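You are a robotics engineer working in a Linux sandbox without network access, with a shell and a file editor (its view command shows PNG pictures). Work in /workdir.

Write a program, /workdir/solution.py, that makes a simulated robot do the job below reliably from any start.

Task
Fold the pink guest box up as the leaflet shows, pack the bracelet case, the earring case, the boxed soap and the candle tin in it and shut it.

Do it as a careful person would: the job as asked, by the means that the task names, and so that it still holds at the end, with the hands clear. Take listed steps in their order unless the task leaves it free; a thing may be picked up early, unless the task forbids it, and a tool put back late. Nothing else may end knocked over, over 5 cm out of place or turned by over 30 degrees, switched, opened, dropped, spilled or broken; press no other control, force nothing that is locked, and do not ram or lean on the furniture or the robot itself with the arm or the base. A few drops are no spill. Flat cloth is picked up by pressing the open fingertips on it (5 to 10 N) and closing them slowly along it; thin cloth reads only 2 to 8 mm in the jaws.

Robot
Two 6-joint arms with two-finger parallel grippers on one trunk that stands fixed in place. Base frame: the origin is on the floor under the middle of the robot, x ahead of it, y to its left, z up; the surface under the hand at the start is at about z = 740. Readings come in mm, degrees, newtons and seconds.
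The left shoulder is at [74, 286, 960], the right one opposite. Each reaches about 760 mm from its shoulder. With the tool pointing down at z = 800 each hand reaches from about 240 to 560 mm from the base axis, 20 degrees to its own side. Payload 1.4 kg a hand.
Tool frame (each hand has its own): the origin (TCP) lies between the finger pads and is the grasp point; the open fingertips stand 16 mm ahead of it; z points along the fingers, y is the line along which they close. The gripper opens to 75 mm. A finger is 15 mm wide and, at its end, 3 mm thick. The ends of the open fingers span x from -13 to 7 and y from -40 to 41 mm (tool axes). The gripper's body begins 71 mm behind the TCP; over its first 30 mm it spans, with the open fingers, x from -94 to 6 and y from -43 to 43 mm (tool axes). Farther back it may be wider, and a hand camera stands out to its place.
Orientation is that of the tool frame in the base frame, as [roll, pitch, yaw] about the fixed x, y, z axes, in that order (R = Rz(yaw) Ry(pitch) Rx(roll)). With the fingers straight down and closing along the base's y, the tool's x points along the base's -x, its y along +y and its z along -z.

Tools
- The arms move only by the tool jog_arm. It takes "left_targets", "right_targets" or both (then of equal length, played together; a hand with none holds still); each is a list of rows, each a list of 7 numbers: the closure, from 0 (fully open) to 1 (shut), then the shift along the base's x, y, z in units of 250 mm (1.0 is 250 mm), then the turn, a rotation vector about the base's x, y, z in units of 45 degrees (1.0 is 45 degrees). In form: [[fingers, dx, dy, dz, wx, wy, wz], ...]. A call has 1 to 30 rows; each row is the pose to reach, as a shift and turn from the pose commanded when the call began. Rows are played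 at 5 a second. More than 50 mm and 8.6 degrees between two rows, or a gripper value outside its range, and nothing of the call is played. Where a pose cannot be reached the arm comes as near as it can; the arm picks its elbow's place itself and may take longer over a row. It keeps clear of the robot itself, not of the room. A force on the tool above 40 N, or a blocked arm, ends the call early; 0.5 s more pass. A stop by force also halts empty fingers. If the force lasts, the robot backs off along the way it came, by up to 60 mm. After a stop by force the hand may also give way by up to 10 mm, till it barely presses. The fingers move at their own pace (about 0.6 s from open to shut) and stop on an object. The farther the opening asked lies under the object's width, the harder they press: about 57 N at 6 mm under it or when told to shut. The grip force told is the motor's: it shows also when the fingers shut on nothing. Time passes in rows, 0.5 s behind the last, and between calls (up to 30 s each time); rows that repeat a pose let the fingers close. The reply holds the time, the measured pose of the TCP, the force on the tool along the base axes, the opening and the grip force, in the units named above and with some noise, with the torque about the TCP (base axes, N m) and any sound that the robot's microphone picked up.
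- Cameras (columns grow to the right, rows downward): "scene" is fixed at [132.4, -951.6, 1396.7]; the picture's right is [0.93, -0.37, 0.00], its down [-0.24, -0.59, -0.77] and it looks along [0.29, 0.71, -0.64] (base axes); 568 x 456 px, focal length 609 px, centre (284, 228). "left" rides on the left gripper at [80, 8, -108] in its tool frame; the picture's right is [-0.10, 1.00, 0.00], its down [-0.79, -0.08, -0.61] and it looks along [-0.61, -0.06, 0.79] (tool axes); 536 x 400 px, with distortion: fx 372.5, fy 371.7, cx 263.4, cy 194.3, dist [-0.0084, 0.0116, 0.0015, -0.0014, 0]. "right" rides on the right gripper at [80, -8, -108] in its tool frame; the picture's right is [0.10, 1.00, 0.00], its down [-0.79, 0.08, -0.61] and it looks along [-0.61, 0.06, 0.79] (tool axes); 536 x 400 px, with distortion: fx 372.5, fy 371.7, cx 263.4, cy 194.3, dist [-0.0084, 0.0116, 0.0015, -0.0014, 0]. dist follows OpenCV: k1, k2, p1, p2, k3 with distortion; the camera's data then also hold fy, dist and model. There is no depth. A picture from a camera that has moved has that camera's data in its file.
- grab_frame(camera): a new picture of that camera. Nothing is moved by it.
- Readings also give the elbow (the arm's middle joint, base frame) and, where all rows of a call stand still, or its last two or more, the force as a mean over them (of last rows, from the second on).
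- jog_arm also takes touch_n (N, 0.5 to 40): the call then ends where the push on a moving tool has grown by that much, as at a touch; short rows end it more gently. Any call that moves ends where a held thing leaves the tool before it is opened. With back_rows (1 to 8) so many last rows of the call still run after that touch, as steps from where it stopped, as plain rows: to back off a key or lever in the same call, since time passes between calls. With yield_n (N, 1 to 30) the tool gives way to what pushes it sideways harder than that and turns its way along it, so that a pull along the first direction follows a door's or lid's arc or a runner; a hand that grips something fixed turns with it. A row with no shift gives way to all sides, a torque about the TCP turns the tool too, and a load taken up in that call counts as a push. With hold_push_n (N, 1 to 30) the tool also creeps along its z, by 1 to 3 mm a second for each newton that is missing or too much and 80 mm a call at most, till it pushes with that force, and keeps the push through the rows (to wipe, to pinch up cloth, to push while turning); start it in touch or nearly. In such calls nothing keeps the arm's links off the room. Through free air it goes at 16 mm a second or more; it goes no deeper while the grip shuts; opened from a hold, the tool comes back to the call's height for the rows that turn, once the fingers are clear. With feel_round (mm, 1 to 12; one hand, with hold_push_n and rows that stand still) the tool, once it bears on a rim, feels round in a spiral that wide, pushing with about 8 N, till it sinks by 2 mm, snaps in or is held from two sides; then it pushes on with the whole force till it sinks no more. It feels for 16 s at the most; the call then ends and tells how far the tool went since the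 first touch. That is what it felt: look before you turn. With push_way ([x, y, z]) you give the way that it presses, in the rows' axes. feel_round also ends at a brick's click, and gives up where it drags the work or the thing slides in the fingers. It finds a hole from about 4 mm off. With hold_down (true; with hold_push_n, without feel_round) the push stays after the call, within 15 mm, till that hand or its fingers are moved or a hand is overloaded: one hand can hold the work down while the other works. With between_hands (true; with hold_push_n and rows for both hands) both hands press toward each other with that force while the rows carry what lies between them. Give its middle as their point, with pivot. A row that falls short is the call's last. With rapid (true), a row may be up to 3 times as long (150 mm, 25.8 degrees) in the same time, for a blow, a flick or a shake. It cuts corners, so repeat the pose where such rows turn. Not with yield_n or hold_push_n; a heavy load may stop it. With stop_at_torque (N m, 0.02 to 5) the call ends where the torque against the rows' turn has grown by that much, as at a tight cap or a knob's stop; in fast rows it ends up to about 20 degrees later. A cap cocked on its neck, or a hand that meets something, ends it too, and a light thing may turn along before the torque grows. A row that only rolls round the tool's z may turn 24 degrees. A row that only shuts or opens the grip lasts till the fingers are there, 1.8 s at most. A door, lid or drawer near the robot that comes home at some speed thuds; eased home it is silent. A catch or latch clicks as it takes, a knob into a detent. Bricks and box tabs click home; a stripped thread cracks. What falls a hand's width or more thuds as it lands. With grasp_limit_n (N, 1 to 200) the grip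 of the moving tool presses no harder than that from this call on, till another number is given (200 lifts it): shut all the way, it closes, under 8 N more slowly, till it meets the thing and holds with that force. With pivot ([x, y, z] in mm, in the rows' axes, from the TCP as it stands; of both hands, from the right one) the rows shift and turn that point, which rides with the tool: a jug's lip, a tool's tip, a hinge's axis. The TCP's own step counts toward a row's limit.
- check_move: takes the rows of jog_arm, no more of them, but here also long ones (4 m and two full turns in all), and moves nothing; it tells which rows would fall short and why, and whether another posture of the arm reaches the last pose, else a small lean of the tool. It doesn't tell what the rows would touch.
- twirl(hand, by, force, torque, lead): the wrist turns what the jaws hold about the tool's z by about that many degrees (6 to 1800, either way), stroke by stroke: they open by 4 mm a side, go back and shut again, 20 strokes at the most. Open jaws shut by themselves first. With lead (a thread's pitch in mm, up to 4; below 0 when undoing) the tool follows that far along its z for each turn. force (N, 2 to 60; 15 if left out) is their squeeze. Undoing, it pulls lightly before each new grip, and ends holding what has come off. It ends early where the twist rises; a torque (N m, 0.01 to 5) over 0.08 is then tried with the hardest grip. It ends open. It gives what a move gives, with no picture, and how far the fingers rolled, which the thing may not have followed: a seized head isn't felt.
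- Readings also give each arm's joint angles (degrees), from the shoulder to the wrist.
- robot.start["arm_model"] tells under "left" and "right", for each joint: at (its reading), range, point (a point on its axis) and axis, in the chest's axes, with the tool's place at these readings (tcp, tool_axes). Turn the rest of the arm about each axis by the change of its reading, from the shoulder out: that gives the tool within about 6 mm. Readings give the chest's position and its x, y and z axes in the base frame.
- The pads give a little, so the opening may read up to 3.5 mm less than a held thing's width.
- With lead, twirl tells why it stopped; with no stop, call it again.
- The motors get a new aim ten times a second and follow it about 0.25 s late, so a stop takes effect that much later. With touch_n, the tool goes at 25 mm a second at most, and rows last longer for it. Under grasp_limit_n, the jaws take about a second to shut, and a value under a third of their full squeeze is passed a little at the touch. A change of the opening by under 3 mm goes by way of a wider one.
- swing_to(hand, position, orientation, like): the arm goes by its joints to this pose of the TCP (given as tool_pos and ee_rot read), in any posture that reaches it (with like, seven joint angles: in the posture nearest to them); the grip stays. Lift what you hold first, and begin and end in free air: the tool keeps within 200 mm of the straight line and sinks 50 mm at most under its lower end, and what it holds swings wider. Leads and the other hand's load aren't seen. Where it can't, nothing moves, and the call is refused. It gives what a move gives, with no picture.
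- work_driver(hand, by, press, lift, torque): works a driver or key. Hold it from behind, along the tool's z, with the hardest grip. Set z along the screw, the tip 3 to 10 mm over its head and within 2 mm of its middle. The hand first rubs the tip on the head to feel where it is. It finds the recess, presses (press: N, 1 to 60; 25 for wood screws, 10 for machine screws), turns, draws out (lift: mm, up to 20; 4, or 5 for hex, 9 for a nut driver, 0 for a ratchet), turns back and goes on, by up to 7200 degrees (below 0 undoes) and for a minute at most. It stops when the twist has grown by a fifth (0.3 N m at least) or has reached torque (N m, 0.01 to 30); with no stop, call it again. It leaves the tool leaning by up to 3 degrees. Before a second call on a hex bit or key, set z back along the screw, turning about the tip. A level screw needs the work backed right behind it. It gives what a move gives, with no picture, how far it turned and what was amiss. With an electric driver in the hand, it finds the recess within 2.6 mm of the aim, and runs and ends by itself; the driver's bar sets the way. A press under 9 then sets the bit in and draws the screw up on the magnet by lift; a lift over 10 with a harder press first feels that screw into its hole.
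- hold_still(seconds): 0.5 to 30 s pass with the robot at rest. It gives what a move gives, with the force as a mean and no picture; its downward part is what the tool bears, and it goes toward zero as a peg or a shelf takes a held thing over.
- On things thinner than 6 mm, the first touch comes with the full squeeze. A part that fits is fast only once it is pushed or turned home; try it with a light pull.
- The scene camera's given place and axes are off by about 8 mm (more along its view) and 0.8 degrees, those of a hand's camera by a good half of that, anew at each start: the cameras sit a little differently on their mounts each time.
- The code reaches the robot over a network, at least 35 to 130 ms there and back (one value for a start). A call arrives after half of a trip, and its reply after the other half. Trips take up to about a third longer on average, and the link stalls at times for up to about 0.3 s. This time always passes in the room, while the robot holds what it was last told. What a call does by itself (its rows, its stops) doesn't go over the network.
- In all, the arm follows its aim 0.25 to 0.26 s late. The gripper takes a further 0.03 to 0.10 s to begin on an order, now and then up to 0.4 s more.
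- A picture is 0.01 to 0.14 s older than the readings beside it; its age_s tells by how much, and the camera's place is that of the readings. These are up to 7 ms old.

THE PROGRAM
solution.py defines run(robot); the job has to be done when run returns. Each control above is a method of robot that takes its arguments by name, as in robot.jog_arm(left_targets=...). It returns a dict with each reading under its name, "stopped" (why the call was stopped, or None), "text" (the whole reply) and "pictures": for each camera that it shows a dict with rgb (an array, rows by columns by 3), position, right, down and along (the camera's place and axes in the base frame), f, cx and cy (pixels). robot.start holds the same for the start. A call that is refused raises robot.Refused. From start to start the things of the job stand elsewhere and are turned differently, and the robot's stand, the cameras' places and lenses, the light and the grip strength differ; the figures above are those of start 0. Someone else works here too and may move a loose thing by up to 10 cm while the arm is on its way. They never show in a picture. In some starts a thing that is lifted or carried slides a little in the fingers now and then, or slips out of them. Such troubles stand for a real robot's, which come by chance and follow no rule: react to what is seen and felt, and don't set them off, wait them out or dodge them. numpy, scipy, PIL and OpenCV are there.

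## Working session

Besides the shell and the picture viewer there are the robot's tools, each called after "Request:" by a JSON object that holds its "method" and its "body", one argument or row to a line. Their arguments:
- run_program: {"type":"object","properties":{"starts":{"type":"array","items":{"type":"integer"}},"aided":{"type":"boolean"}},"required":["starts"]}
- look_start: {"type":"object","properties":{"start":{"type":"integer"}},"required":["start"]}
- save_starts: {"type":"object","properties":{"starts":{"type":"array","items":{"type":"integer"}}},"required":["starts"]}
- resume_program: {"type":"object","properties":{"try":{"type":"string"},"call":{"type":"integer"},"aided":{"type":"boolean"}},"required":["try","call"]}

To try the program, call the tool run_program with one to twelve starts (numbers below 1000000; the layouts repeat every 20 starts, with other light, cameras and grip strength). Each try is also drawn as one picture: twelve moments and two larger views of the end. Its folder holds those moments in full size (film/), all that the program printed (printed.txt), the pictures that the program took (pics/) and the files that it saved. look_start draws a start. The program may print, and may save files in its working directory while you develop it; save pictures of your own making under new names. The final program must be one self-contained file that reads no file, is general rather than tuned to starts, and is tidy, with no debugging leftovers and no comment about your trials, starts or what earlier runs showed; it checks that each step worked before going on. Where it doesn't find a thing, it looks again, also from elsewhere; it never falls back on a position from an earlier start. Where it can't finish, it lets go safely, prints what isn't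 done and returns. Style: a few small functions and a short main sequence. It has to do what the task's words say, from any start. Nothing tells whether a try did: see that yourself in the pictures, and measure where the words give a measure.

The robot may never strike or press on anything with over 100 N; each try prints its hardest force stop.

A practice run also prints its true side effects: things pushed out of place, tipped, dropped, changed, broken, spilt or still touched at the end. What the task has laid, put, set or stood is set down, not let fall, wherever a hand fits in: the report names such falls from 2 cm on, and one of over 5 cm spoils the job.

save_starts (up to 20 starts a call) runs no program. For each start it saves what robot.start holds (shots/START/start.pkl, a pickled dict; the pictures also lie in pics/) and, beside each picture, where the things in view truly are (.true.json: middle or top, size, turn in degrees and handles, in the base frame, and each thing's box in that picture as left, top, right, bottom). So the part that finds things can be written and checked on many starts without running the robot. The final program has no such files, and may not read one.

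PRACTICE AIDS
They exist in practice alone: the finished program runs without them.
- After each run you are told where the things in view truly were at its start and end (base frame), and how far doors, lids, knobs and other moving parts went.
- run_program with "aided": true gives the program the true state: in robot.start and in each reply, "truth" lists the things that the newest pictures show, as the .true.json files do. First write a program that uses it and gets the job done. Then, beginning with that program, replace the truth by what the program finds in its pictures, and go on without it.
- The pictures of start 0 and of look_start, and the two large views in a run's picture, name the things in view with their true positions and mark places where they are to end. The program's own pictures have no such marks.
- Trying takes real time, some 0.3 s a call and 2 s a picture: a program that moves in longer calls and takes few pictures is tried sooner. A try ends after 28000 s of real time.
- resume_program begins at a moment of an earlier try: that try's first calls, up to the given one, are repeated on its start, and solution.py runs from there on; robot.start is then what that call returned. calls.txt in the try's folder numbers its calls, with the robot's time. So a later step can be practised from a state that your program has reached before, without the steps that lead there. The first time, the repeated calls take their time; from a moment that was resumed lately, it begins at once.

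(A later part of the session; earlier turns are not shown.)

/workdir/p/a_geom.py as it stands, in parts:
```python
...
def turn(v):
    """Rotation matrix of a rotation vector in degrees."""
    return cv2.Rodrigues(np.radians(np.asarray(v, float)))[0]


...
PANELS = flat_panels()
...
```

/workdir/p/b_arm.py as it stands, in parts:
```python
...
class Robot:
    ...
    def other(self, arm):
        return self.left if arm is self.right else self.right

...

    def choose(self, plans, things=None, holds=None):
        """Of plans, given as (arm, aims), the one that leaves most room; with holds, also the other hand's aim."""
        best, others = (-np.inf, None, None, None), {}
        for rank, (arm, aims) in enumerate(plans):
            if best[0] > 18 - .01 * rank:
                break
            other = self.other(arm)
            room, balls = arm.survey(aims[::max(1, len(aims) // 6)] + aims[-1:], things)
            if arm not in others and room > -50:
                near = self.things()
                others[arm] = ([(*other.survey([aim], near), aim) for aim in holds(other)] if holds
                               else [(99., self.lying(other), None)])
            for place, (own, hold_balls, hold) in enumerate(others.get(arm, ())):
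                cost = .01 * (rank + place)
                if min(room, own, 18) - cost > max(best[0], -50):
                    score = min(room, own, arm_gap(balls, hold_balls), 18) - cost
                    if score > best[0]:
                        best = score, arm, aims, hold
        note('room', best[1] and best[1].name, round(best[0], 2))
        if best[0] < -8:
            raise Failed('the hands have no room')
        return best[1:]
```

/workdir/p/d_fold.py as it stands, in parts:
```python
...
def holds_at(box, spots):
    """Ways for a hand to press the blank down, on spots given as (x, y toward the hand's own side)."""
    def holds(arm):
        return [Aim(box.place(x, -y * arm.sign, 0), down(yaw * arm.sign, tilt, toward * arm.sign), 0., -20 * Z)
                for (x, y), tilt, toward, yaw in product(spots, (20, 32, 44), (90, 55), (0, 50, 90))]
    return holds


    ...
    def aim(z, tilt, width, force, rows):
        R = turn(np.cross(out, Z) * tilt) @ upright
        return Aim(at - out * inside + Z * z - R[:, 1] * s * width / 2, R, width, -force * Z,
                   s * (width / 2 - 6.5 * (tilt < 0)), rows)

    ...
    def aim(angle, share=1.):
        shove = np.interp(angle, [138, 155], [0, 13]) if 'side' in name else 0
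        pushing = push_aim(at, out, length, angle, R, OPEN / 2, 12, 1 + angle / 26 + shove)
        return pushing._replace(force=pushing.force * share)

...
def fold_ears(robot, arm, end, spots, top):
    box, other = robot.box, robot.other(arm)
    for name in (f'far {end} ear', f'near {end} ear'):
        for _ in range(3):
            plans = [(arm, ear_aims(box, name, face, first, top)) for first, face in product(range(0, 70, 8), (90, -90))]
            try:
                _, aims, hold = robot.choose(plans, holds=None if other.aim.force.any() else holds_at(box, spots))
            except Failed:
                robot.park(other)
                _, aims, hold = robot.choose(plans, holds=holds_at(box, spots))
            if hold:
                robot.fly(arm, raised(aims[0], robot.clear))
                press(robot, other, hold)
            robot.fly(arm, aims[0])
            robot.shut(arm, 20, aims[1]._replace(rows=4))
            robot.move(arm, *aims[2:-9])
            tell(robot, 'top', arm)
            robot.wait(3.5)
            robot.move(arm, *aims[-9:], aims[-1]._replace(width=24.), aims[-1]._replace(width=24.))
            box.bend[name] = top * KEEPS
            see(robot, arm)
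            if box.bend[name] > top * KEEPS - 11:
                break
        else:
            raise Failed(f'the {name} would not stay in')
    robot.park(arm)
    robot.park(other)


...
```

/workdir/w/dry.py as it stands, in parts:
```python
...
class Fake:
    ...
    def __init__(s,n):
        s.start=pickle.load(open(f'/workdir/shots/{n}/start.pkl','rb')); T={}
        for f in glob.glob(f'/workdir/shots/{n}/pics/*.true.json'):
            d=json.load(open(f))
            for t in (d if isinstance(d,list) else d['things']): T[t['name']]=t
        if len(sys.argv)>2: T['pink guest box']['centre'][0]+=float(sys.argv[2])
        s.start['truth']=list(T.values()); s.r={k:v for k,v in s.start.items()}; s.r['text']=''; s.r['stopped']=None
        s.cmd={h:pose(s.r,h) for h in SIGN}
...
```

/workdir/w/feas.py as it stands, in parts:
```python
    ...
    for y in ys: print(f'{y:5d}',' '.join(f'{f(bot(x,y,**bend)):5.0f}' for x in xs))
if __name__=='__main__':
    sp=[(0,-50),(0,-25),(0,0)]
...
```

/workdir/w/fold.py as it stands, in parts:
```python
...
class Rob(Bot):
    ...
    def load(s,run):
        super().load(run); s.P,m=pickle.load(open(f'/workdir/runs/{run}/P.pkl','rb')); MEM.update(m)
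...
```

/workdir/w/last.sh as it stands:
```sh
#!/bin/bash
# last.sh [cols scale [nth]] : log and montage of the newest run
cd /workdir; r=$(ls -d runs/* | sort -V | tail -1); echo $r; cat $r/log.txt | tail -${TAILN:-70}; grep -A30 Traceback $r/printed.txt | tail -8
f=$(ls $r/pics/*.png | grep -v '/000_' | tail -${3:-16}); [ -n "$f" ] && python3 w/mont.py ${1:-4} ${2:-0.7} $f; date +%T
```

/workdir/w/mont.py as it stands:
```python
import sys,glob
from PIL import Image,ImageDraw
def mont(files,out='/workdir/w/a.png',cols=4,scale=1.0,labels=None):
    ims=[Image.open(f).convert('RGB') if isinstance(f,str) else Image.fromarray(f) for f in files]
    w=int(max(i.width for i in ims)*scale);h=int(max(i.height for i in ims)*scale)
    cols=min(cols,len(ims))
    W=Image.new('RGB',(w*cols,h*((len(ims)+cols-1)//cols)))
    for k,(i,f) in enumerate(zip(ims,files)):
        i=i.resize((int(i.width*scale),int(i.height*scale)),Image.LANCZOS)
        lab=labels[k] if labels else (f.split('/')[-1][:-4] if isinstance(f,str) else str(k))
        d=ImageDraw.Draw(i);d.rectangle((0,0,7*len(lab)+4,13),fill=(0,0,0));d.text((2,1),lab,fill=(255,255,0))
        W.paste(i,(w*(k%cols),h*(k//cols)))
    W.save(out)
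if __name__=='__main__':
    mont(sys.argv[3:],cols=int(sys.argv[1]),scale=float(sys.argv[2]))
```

Request:
{"method": "resume_program", "body": {
  "try": "037_start17",
  "call": 129,
  "aided": true
}}

```text
start 17: the program crashed; ended at 325 s after 14 calls; force stops 0; side effects: guest box is still touched; guest box right back ear is still touched; picture: runs/041_start17/film.png
truly, at the start (base frame, mm): pink guest box middle [348.0, -28.0, 750.0], turned 180.0 degrees; bracelet case middle [478.0, 340.0, 760.0], turned 69.0 degrees; pink guest box inside top [348.0, -30.0, 752.0], turned 180.0 degrees; earring case middle [278.0, 437.0, 753.0], turned -94.0 degrees; boxed soap middle [210.0, 180.0, 760.0], turned 60.0 degrees; candle tin middle [366.0, -557.0, 753.0], turned 57.0 degrees; pink guest box inner wall middle [348.0, 149.0, 750.0], turned to 0.0 degrees (shut 90.0, open 0.0); pink guest box wall top middle [348.0, 120.0, 750.0], turned to -0.0 degrees (shut 90.0, open 0.0); pink guest box front wall middle [348.0, 90.0, 750.0], turned to -0.0 degrees (shut 90.0, open 0.0); pink guest box lid flap middle [348.0, -368.0, 750.0], turned to 0.0 degrees (shut 90.0, open 0.0); pink guest box right front ear middle [235.0, 89.0, 750.0], turned to -0.0 degrees (shut 90.0, open 0.0); pink guest box left front ear middle [461.0, 89.0, 750.0], turned to -0.0 degrees (shut 90.0, open 0.0); pink guest box right lid wing middle [245.0, -263.0, 750.0], turned to 0.0 degrees (shut 90.0, open 0.0); pink guest box lid middle [348.0, -260.0, 750.0], turned to 0.0 degrees (shut 90.0, open 0.0); pink guest box right side middle [235.0, -28.0, 750.0], turned to 0.0 degrees (shut 90.0, open 0.0); packing board middle [348.0, -50.0, 744.0],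 turned -90.0 degrees
truly, at the end (base frame, mm): pink guest box middle [386.0, -32.0, 750.0], turned -180.0 degrees; bracelet case middle [478.0, 340.0, 760.0], turned 69.0 degrees; pink guest box inside top [386.0, -33.0, 752.0], turned -180.0 degrees; earring case middle [278.0, 437.0, 753.0], turned -94.0 degrees; boxed soap middle [210.0, 180.0, 760.0], turned 60.0 degrees; candle tin middle [366.0, -557.0, 753.0], turned 57.0 degrees; pink guest box right back ear middle [314.0, -94.0, 777.0], turned to 151.2 degrees (shut 90.0, open 0.0); pink guest box inner wall middle [385.0, 53.0, 777.0], turned to 89.8 degrees (shut 90.0, open 0.0); pink guest box front wall middle [385.0, 60.0, 777.0], turned to 89.5 degrees (shut 90.0, open 0.0); pink guest box wall top middle [385.0, 57.0, 804.0], turned to 89.4 degrees (shut 90.0, open 0.0); pink guest box right side middle [299.0, -32.0, 777.0], turned to 90.4 degrees (shut 90.0, open 0.0); packing board middle [348.0, -50.0, 744.0], turned -90.0 degrees; pink guest box left side middle [472.0, -31.0, 777.0], turned to 90.3 degrees (shut 90.0, open 0.0); pink guest box back wall middle [386.0, -150.0, 750.0], turned to 0.0 degrees (shut 90.0, open 0.0); pink guest box left back ear middle [443.0, -119.0, 777.0], turned to 91.3 degrees (shut 90.0, open 0.0); pink guest box right lid wing middle [284.0, -267.0, 751.0], turned to 0.2 degrees (shut 90.0, open 0.0)
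truly, parts that move: pink guest box inner wall turns from 90 (shut) to 0 (open) degrees: 0 at the start, 0 to 98.3 on the way, 89.8 at the end; pink guest box wall top turns from 90 (shut) to 0 (open) degrees: -0 at the start, -0 to 89.5 on the way, 89.4 at the end; pink guest box front wall turns from 90 (shut) to 0 (open) degrees: -0 at the start, -0 to 89.5 on the way, 89.5 at the end; pink guest box lid flap turns from 90 (shut) to 0 (open) degrees: 0 at the start, 0 to 0 on the way, 0 at the end; pink guest box right front ear turns from 90 (shut) to 0 (open) degrees: -0 at the start, -0 to -0 on the way, -0 at the end; pink guest box left front ear turns from 90 (shut) to 0 (open) degrees: -0 at the start, -0 to -0 on the way, -0 at the end; pink guest box right lid wing turns from 90 (shut) to 0 (open) degrees: 0 at the start, 0 to 0.2 on the way, 0.2 at the end; pink guest box lid turns from 90 (shut) to 0 (open) degrees: 0 at the start, -0.1 to 0.2 on the way, -0 at the end
Traceback (most recent call last):
  File "solution.py", line 45, in run
    fold_ears(r,R,'back',[(0,40),(0,60)],158)
    ~~~~~~~~~^^^^^^^^^^^^^^^^^^^^^^^^^^^^^^^^
  File "/workdir/p/d_fold.py", line 154, in fold_ears
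    robot.move(arm, *aims[2:-9])
    ~~~~~~~~~~^^^^^^^^^^^^^^^^^^
  File "/workdir/p/b_arm.py", line 224, in move
    self.play(arm, rows, **options)
    ~~~~~~~~~^^^^^^^^^^^^^^^^^^^^^^
  File "/workdir/p/b_arm.py", line 204, in play
    raise Failed(f'the {arm.name} arm was held up')
dev.Failed: the right arm was held up
```

```bash
cd /workdir; grep -v -E "^room|held" runs/041*/log.txt | head -12; TAILN=34 w/last.sh 4 0.7 16
```

```text
0 see [38. -3.] 0 0 Ebn=79 Ebf=79 F=90 T=81 I=98 
129 see [38. -3.] 0 0 Ebn=79 Ebf=79 F=90 T=81 I=98 
138 top [38. -3.] 0 0 Sn=90 Sf=90 Ebn=79 Ebf=157 F=90 T=90 I=90 | r [109.17 -54.6   33.99] off [-0.1  -2.54 -0.01] rot [-0.47 -0.07  0.91] w 2
140 see [38. -3.] 0 0 Sn=90 Sf=90 Ebn=79 Ebf=91 F=90 T=89 I=90 
   ! 143 ['right hand out of reach, approached as far as the arm can: row 10 (row 10: the arm would meet the other arm; short by 4.0 mm and 6.0 degrees)']
runs/041_start17
0 see [38. -3.] 0 0 Ebn=79 Ebf=79 F=90 T=81 I=98 
129 see [38. -3.] 0 0 Ebn=79 Ebf=79 F=90 T=81 I=98 
room left 18.0
room right 7.69
138 top [38. -3.] 0 0 Sn=90 Sf=90 Ebn=79 Ebf=157 F=90 T=90 I=90 | r [109.17 -54.6   33.99] off [-0.1  -2.54 -0.01] rot [-0.47 -0.07  0.91] w 2
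140 see [38. -3.] 0 0 Sn=90 Sf=90 Ebn=79 Ebf=91 F=90 T=89 I=90 
room right 2.91
   ! 143 ['right hand out of reach, approached as far as the arm can: row 10 (row 10: the arm would meet the other arm; short by 4.0 mm and 6.0 degrees)']
    robot.move(arm, *aims[2:-9])
    ~~~~~~~~~~^^^^^^^^^^^^^^^^^^
  File "/workdir/p/b_arm.py", line 224, in move
    self.play(arm, rows, **options)
    ~~~~~~~~~^^^^^^^^^^^^^^^^^^^^^^
  File "/workdir/p/b_arm.py", line 204, in play
    raise Failed(f'the {arm.name} arm was held up')
dev.Failed: the right arm was held up
19:55:48
```

View /workdir/w/a.png

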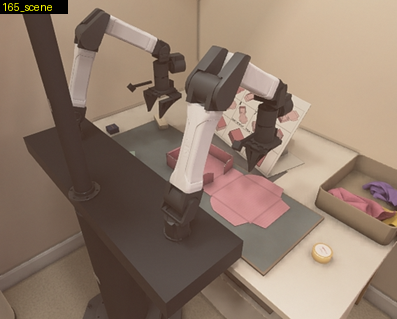

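```bash
cd /workdir; python3 - <<'E'
s=open('p/b_arm.py').read()
s=s.replace("def choose(self, plans, things=None, holds=None):","def choose(self, plans, things=None, holds=None, least=-8):").replace("if best[0] < -8:","if best[0] < least:")
open('p/b_arm.py','w').write(s)
s=open('p/d_fold.py').read()
s=s.replace("holds=None if other.aim.force.any() else holds_at(box, spots))","holds=None if other.aim.force.any() else holds_at(box, spots), least=9)")
open('p/d_fold.py','w').write(s)
E
sed -i 's/\[(0,40),(0,60)\],158/[(0,55)],158/g' solution.py; python3 w/dry.py 17 2>&1 | tail -12; cat /tmp/runs/log.txt
```

```text
dry ok
room right 3.24
room right 3.24
room right -15.69
room right -0.59
room right 6.53
hold [[-1.   0.   0. ]
 [-0.   0.9 -0.4]
 [-0.  -0.4 -0.9]]
KEPT low 33
```

Request:
{"method": "resume_program", "body": {
  "try": "037_start17",
  "call": 129,
  "aided": true
}}

```text
start 17: the program ran to its end; ended at 592 s after 127 calls; force stops 0; side effects: none; picture: runs/042_start17/film.png
truly, at the start (base frame, mm): pink guest box middle [348.0, -28.0, 750.0], turned 180.0 degrees; bracelet case middle [478.0, 340.0, 760.0], turned 69.0 degrees; pink guest box inside top [348.0, -30.0, 752.0], turned 180.0 degrees; earring case middle [278.0, 437.0, 753.0], turned -94.0 degrees; boxed soap middle [210.0, 180.0, 760.0], turned 60.0 degrees; candle tin middle [366.0, -557.0, 753.0], turned 57.0 degrees; pink guest box inner wall middle [348.0, 149.0, 750.0], turned to 0.0 degrees (shut 90.0, open 0.0); pink guest box wall top middle [348.0, 120.0, 750.0], turned to -0.0 degrees (shut 90.0, open 0.0); pink guest box front wall middle [348.0, 90.0, 750.0], turned to -0.0 degrees (shut 90.0, open 0.0); pink guest box lid flap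 middle [348.0, -368.0, 750.0], turned to 0.0 degrees (shut 90.0, open 0.0); pink guest box right front ear middle [235.0, 89.0, 750.0], turned to -0.0 degrees (shut 90.0, open 0.0); pink guest box left front ear middle [461.0, 89.0, 750.0], turned to -0.0 degrees (shut 90.0, open 0.0); pink guest box right lid wing middle [245.0, -263.0, 750.0], turned to 0.0 degrees (shut 90.0, open 0.0); pink guest box lid middle [348.0, -260.0, 750.0], turned to 0.0 degrees (shut 90.0, open 0.0); pink guest box right side middle [235.0, -28.0, 750.0], turned to 0.0 degrees (shut 90.0, open 0.0); packing board middle [348.0, -50.0, 744.0], turned -90.0 degrees
truly, at the end (base frame, mm): pink guest box middle [383.0, 14.0, 750.0], turned -176.0 degrees; bracelet case middle [478.0, 340.0, 760.0], turned 69.0 degrees; pink guest box inside top [383.0, 12.0, 752.0], turned -176.0 degrees; earring case middle [278.0, 437.0, 753.0], turned -94.0 degrees; boxed soap middle [210.0, 180.0, 760.0], turned 60.0 degrees; candle tin middle [366.0, -557.0, 753.0], turned 57.0 degrees; pink guest box wall top middle [377.0, 102.0, 803.0], turned to 93.2 degrees (shut 90.0, open 0.0); pink guest box inner wall middle [377.0, 98.0, 777.0], turned to 86.1 degrees (shut 90.0, open 0.0); pink guest box front wall middle [377.0, 106.0, 777.0], turned to 89.5 degrees (shut 90.0, open 0.0); pink guest box right back ear middle [332.0, -77.0, 777.0], turned to 90.9 degrees (shut 90.0, open 0.0); pink guest box left back ear middle [446.0, -71.0, 777.0], turned to 88.7 degrees (shut 90.0, open 0.0); pink guest box left front ear middle [434.0, 106.0, 777.0], turned to 89.6 degrees (shut 90.0, open 0.0); pink guest box back wall middle [391.0, -104.0, 755.0], turned to 10.0 degrees (shut 90.0, open 0.0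); pink guest box left side middle [469.0, 20.0, 777.0], turned to 89.7 degrees (shut 90.0, open 0.0); pink guest box right side middle [297.0, 8.0, 777.0], turned to 90.5 degrees (shut 90.0, open 0.0); packing board middle [348.0, -50.0, 744.0], turned -90.0 degrees
truly, parts that move: pink guest box inner wall turns from 90 (shut) to 0 (open) degrees: 0 at the start, 0 to 98.3 on the way, 86.1 at the end; pink guest box wall top turns from 90 (shut) to 0 (open) degrees: -0 at the start, -0 to 94.1 on the way, 93.2 at the end; pink guest box front wall turns from 90 (shut) to 0 (open) degrees: -0 at the start, -0 to 90.5 on the way, 89.5 at the end; pink guest box lid flap turns from 90 (shut) to 0 (open) degrees: 0 at the start, 0 to 140.5 on the way, 136.8 at the end; pink guest box right front ear turns from 90 (shut) to 0 (open) degrees: -0 at the start, -0 to -0 on the way, -0 at the end; pink guest box left front ear turns from 90 (shut) to 0 (open) degrees: -0 at the start, -0 to 89.6 on the way, 89.6 at the end; pink guest box right lid wing turns from 90 (shut) to 0 (open) degrees: 0 at the start, 0 to 160.6 on the way, 93.2 at the end; pink guest box lid turns from 90 (shut) to 0 (open) degrees: 0 at the start, -2.3 to 12.5 on the way, -0.1 at the end
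```

```bash
cd /workdir; grep -v -E "^room|held" runs/042*/log.txt | head -6; TAILN=34 w/last.sh 4 0.7 16
```

```text
0 see [38. -3.] 0 0 Ebn=79 Ebf=79 F=90 T=81 I=98 
129 see [38. -3.] 0 0 Ebn=79 Ebf=79 F=90 T=81 I=98 
139 top [38. -3.] 0 1 Sn=90 Sf=90 Ebn=79 Ebf=153 F=90 T=90 I=90 | r [107.28 -53.19  30.93] off [-1.98 -1.13 -3.07] rot [-0.47 -0.1   3.5 ] w 2
141 see [38. -3.] 0 1 Sn=90 Sf=90 Ebn=79 Ebf=90 F=90 T=90 I=90 
148 top [37. -2.] 0 0 Sn=91 Sf=90 Ebn=158 Ebf=90 F=90 T=94 I=86 | r [-33.32 -53.72  34.85] off [-0.06 -1.66  0.85] rot [-0.18  0.2  -0.11] w 2
150 see [37. -2.] 0 0 Sn=91 Sf=90 Ebn=92 Ebf=90 F=90 T=94 I=86 
runs/042_start17
room right 17.97
206 top [36. 12.] 2 0 Sn=91 Sf=90 Ebn=91 Ebf=89 I=86 Wn=93 Wf=96 P=122 | r [  45.28 -249.85   31.36] off [-0.02  4.55 -0.58] rot [ 0.66 -0.14  0.79] w 75
207 held [36. 12.] 2 0 Sn=91 Sf=90 Ebn=91 Ebf=89 I=86 Wn=93 Wf=96 P=122 
209 see [36. 12.] 2 0 Ebn=91 Ebf=89 F=90 T=94 I=86 Wn=93 Wf=96 P=70 
KEPT flap 209
room right 17.96
214 up [36. 12.] 2 0 Sn=90 Sf=90 Ebn=91 Ebf=89 F=90 T=94 I=86 Wf=91 P=70 | r [ 121.94 -101.3   150.1 ] off [ -0.42   4.4  -10.92] rot [0.33 0.24 0.62] w 3
216 rest [36. 12.] 2 0 Sn=90 Sf=90 Ebn=91 Ebf=89 F=90 T=94 I=86 L=-2 Wf=90 P=70 | r [ 123.36 -181.62  123.33] off [-1.7   1.6  -2.22] rot [0.21 0.33 0.95] w 37
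217 see [36. 12.] 2 0 Sf=90 Ebn=91 Ebf=89 F=90 T=94 B=22 L=-2 Wn=93 Wf=90 P=70 
219 see [36. 12.] 2 0 Ebn=91 Ebf=89 F=90 T=94 I=86 B=22 L=-2 Wn=93 Wf=90 P=70 
KEPT raised 219
room right 6.59
hold [[-1.    0.    0.  ]
 [-0.    0.87 -0.5 ]
 [-0.   -0.5  -0.87]]
224 under [30. 55.] 7 20 Sn=90 Ebf=89 F=90 T=94 I=86 B=20 Wn=93 Wf=86 P=140 | r [  63.95 -151.27   15.79] off [ 23.31 -30.18   4.35] rot [-1.64 -2.89 -4.9 ] w 0
226 back [30. 55.] 7 20 Sn=90 Ebf=89 F=90 T=94 I=86 B=20 L=12 Wn=93 Wf=81 P=137 | r [  70.03 -136.28   39.57] off [ 29.88 -29.55   7.07] rot [-1.97 -3.68 -5.34] w 0
227 back [31. 42.] 6 20 Sn=90 Ebn=91 Ebf=89 F=90 T=93 I=86 B=21 Wn=93 | r [ 35.42 -71.08  49.81] off [-3.9  11.96  7.91] rot [ 2.92 -0.18  1.57] w 0
230 span [31. 42.] 6 20 Sn=90 Sf=90 Ebn=91 Ebf=89 F=90 T=93 I=86 B=21 Wn=93 | r [ 33.72 -58.71  58.36] off [-5.24 14.    8.54] rot [ 3.27 -0.16  2.02] w 30
231 span [31. 42.] 6 20 Sn=90 Sf=90 Ebn=91 Ebf=89 F=90 T=93 I=86 B=21 Wn=93 | r [ 31.6  -46.03  69.09] off [-6.84 11.83  2.37] rot [ 2.   -0.35  2.29] w 75
234 left off [35. 42.] 4 0 Sn=90 Ebn=91 Ebf=89 F=90 T=93 I=86 B=26 Wn=93 Wf=79 | l [ 31.07 138.92  78.51] off [-0.43 -2.   -1.49] rot [-0.03  0.   -0.17] w 0
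235 span [35. 42.] 4 0 Sn=90 Sf=90 Ebn=91 Ebf=89 F=90 T=93 I=86 B=26 Wn=93 | r [ 34.39 -50.31  51.47] off [-3.82  0.93 -8.04] rot [-0.31 -0.15  1.09] w 75
KEPT low 237
238 flap in [35. 42.] 4 0 Sn=90 Sf=90 Ebn=91 Ebf=89 F=90 T=93 I=86 B=26 | l [34.88 77.15 87.91] off [  1.68 -14.8    7.91] rot [-3.25 -1.12 -0.57] w 0
241 span [35. 42.] 4 0 Sn=90 Sf=90 Ebn=91 Ebf=89 F=90 T=93 I=86 B=26 | r [ 33.3  -46.45  48.7 ] off [-4.85  3.03 -8.05] rot [ 0.04 -0.29  1.42] w 75
242 flap down [35. 42.] 4 0 Sn=90 Sf=90 Ebn=91 Ebf=89 F=90 T=93 I=86 B=26 | l [37.6  76.08 68.96] off [  4.42 -16.87  10.96] rot [-3.46 -1.57 -0.63] w 0
243 span [35. 41.] 4 6 Sn=90 Sf=90 Ebn=91 Ebf=89 F=90 T=93 I=86 B=22 | r [ 29.32 -56.82  24.04] off [ -8.73 -10.09 -26.79] rot [-4.07  0.4   1.54] w 75
246 left off [35. 41.] 4 6 Sn=90 Sf=90 Ebn=91 Ebf=89 F=90 T=93 I=86 B=22 | l [ 31.82 112.6   65.  ] off [-0.55 -3.34 -1.  ] rot [-0.38  0.21 -0.08] w 0
247 span [35. 41.] 4 6 Sn=90 Sf=90 Ebn=91 Ebf=89 F=90 T=93 I=86 B=16 | r [ 26.84 -62.7   13.4 ] off [-11.16 -17.42 -32.4 ] rot [-5.37  1.47  1.35] w 75
249 shut [35. 42.] 4 0 Sn=90 Sf=90 Ebn=91 Ebf=89 F=90 T=93 I=86 B=10 | l [ 19.57 106.11  19.37] off [-14.06  26.15 -36.63] rot [ 7.26  2.58 -0.11] w 0
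250 held [35. 42.] 4 0 Sn=90 Sf=90 Ebn=91 Ebf=89 F=90 T=93 I=86 B=10 | l [ 19.77 106.28  19.38] off [-13.85  26.32 -36.62] rot [ 7.16  2.58 -0.01] w 0
252 off [35. 42.] 4 0 Sn=90 Sf=90 Ebn=91 Ebf=89 F=90 T=93 I=86 B=10 | l [ 32.98  82.55 104.64] off [-0.65  2.59 -5.36] rot [0.44 0.44 0.12] w 0
253 later [35. 42.] 4 0 Sn=90 Sf=90 Ebn=91 Ebf=89 F=90 T=93 I=86 B=10 
256 later [35. 42.] 4 0 Sn=90 Sf=90 Ebn=91 Ebf=89 F=90 T=93 I=86 B=10 
20:04:09
```

View /workdir/w/a.png

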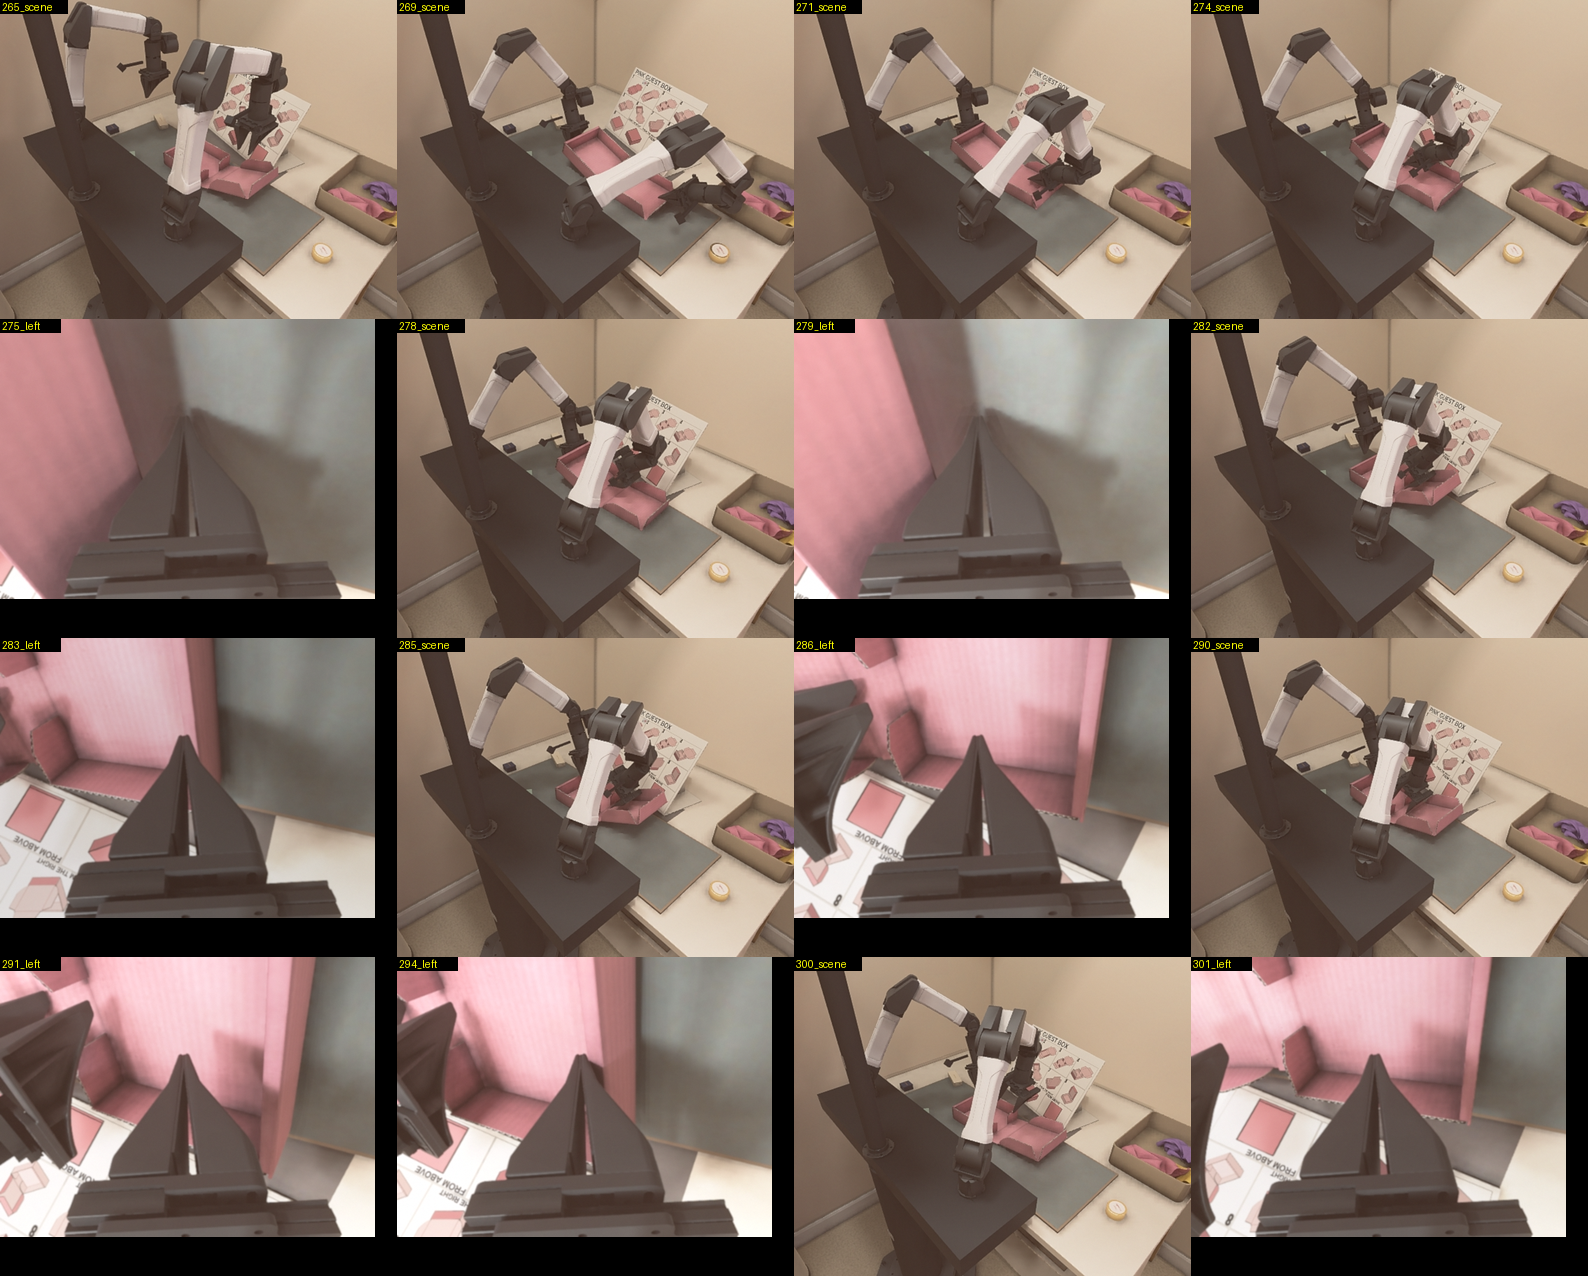

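```bash
cd /workdir; cat > w/lay.py <<'E'
import json,glob,numpy as np,cv2,sys
sys.path.insert(0,'/workdir/w')
exec(open('/workdir/p/a_geom.py').read())
def truth(n):
    T={}
    for f in glob.glob(f'/workdir/shots/{n}/pics/*.true.json'):
        d=json.load(open(f))
        for t in (d if isinstance(d,list) else d['things']): T[t['name']]=t
    return T
if __name__=='__main__':
    W=np.full((4*270,5*400,3),255,np.uint8); names=set()
    for n in range(20):
        T=truth(n); names|=set(T); b=T['pink guest box']; c=np.array(b['centre']); yaw=b['yaw']%360-180; R=turn(Z*yaw)
        px=lambda P:np.int32([[(n%5)*400+190-p[1]*.3,(n//5)*270+215-(p[0]-0)*.3] for p in P])
        for k,(_,_,_,o) in PANELS.items(): cv2.fillPoly(W,[px(o@R.T+c)],(200,170,255))
        s=f'{n:2d} ({c[0]:.0f},{c[1]:.0f},{yaw:.0f}) '
        for k,col in (('packing board',(90,90,90)),('bracelet case',(0,160,200)),('earring case',(120,0,80)),('boxed soap',(0,160,0)),('candle tin',(0,0,255))):
            if k not in T: s+=f'{k[:4]} ?            '; continue
            t=T[k]; o=np.array([[a*t['size'][0]/2,e*t['size'][1]/2,0] for a,e in((1,1),(1,-1),(-1,-1),(-1,1))])@turn(Z*t['yaw']).T+t['centre']
            cv2.polylines(W,[px(o)],True,col,1); d=(np.array(t['centre'])-c)@R
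            if k[0]!='p': s+=f"{k[:4]} {d[0]:4.0f},{d[1]:4.0f},{t['foot_top_z'][1]-752:2.0f} t{t['tilt']:<2} "
        for y in(300,-300): cv2.circle(W,tuple(px([[60,y]])[0]),3,(0,0,0),-1)
        cv2.putText(W,str(n),((n%5)*400+5,(n//5)*270+20),0,.6,(0,0,0)); print(s)
    cv2.imwrite('/workdir/w/a.png',W); print([n for n in names if 'pink' not in n])
E
python3 w/lay.py
```

```text
 0 (433,-181,-1) brac -102, 381,19 t0  earr  -53, 253,23 t0  boxe   30, 382,19 t0  cand    7,-427,23 t0  
 1 (348,-128,0) brac   14, 466,10 t0  earr -154, 255,23 t0  boxe  -95, 351,19 t0  cand  -59,-411,23 t0  
 2 (458,10,-7) pack ?            brac    9, 320,19 t0  earr -103, 387,27 t12 boxe  239, 237,10 t0  cand   31,-520,25 t11 
 3 (298,-178,0) brac  -20, 405,19 t0  earr  -40, 255,23 t0  boxe  183, 238,20 t8  cand  -42,-441,23 t0  
 4 (282,-139,0) brac   33, 435,24 t7  earr   -6, 290,23 t0  boxe   84, 245,19 t0  cand   68,-436,23 t0  
 5 (435,-194,1) brac    8, 412,19 t0  earr -116, 337,23 t0  boxe  152, 359,19 t0  cand  -37,-477,27 t14 
 6 (448,-28,-1) brac   87, 378,19 t0  earr -141, 205,23 t0  boxe  -50, 399,19 t0  cand  -27,-404,23 t0  
 7 (437,-130,1) brac  -33, 373,19 t0  earr  -83, 474,14 t0  boxe  110, 343,19 t0  cand  127,-384,23 t0  
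 8 (346,-79,1) brac   -9, 387,19 t0  earr -124, 244,23 t0  boxe  105, 424,26 t13 cand  151,-358,23 t0  
 9 (448,-28,0) brac  108, 416,19 t0  earr   33, 274,23 t0  boxe  179, 314,19 t13 cand  -49,-428,23 t0  
10 (439,9,-2) brac  180, 341,19 t14 earr  -96, 245,23 t0  boxe   39, 249,19 t0  cand   62,-403,23 t0  
11 (290,-166,1) brac  -71, 423,26 t20 earr   28, 290,23 t0  boxe   44, 421,27 t16 cand   19,-444,23 t0  
12 (493,-57,-1) brac -120, 349,19 t0  earr  -27, 263,23 t0  boxe   71, 434,23 t10 cand  119,-368,23 t0  
13 (398,-78,0) brac  -23, 290,19 t0  earr -147, 234,23 t0  boxe   90, 337,19 t0  cand  135,-434,23 t0  
14 (447,-57,1) brac  -67, 389,19 t0  earr -144, 246,23 t0  boxe  162, 337,26 t14 cand  120,-447,23 t0  
15 (493,45,-1) brac   40, 421,28 t8  earr -119, 306,23 t0  boxe  184, 238,20 t9  cand  132,-432,23 t0  
16 (448,21,1) brac  -38, 368,19 t0  earr -162, 203,28 t16 boxe  137, 306,19 t0  cand  -18,-500,14 t0  
17 (348,-28,0) brac  130, 368,19 t0  earr  -70, 465,14 t0  boxe -138, 208,19 t0  cand   18,-529,14 t0  
18 (444,-57,-2) brac    8, 312,19 t0  earr  121, 293,23 t0  boxe   -9, 447,20 t8  cand   67,-558,14 t0  
19 (498,-78,0) brac  130, 374,19 t0  earr  142, 203,23 t0  boxe -105, 268,19 t0  cand   13,-432,23 t0  
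['earring case', 'ultrasonic cleaner plug', 'candle tin', 'boxed soap', 'bracelet case', 'packing board']
```

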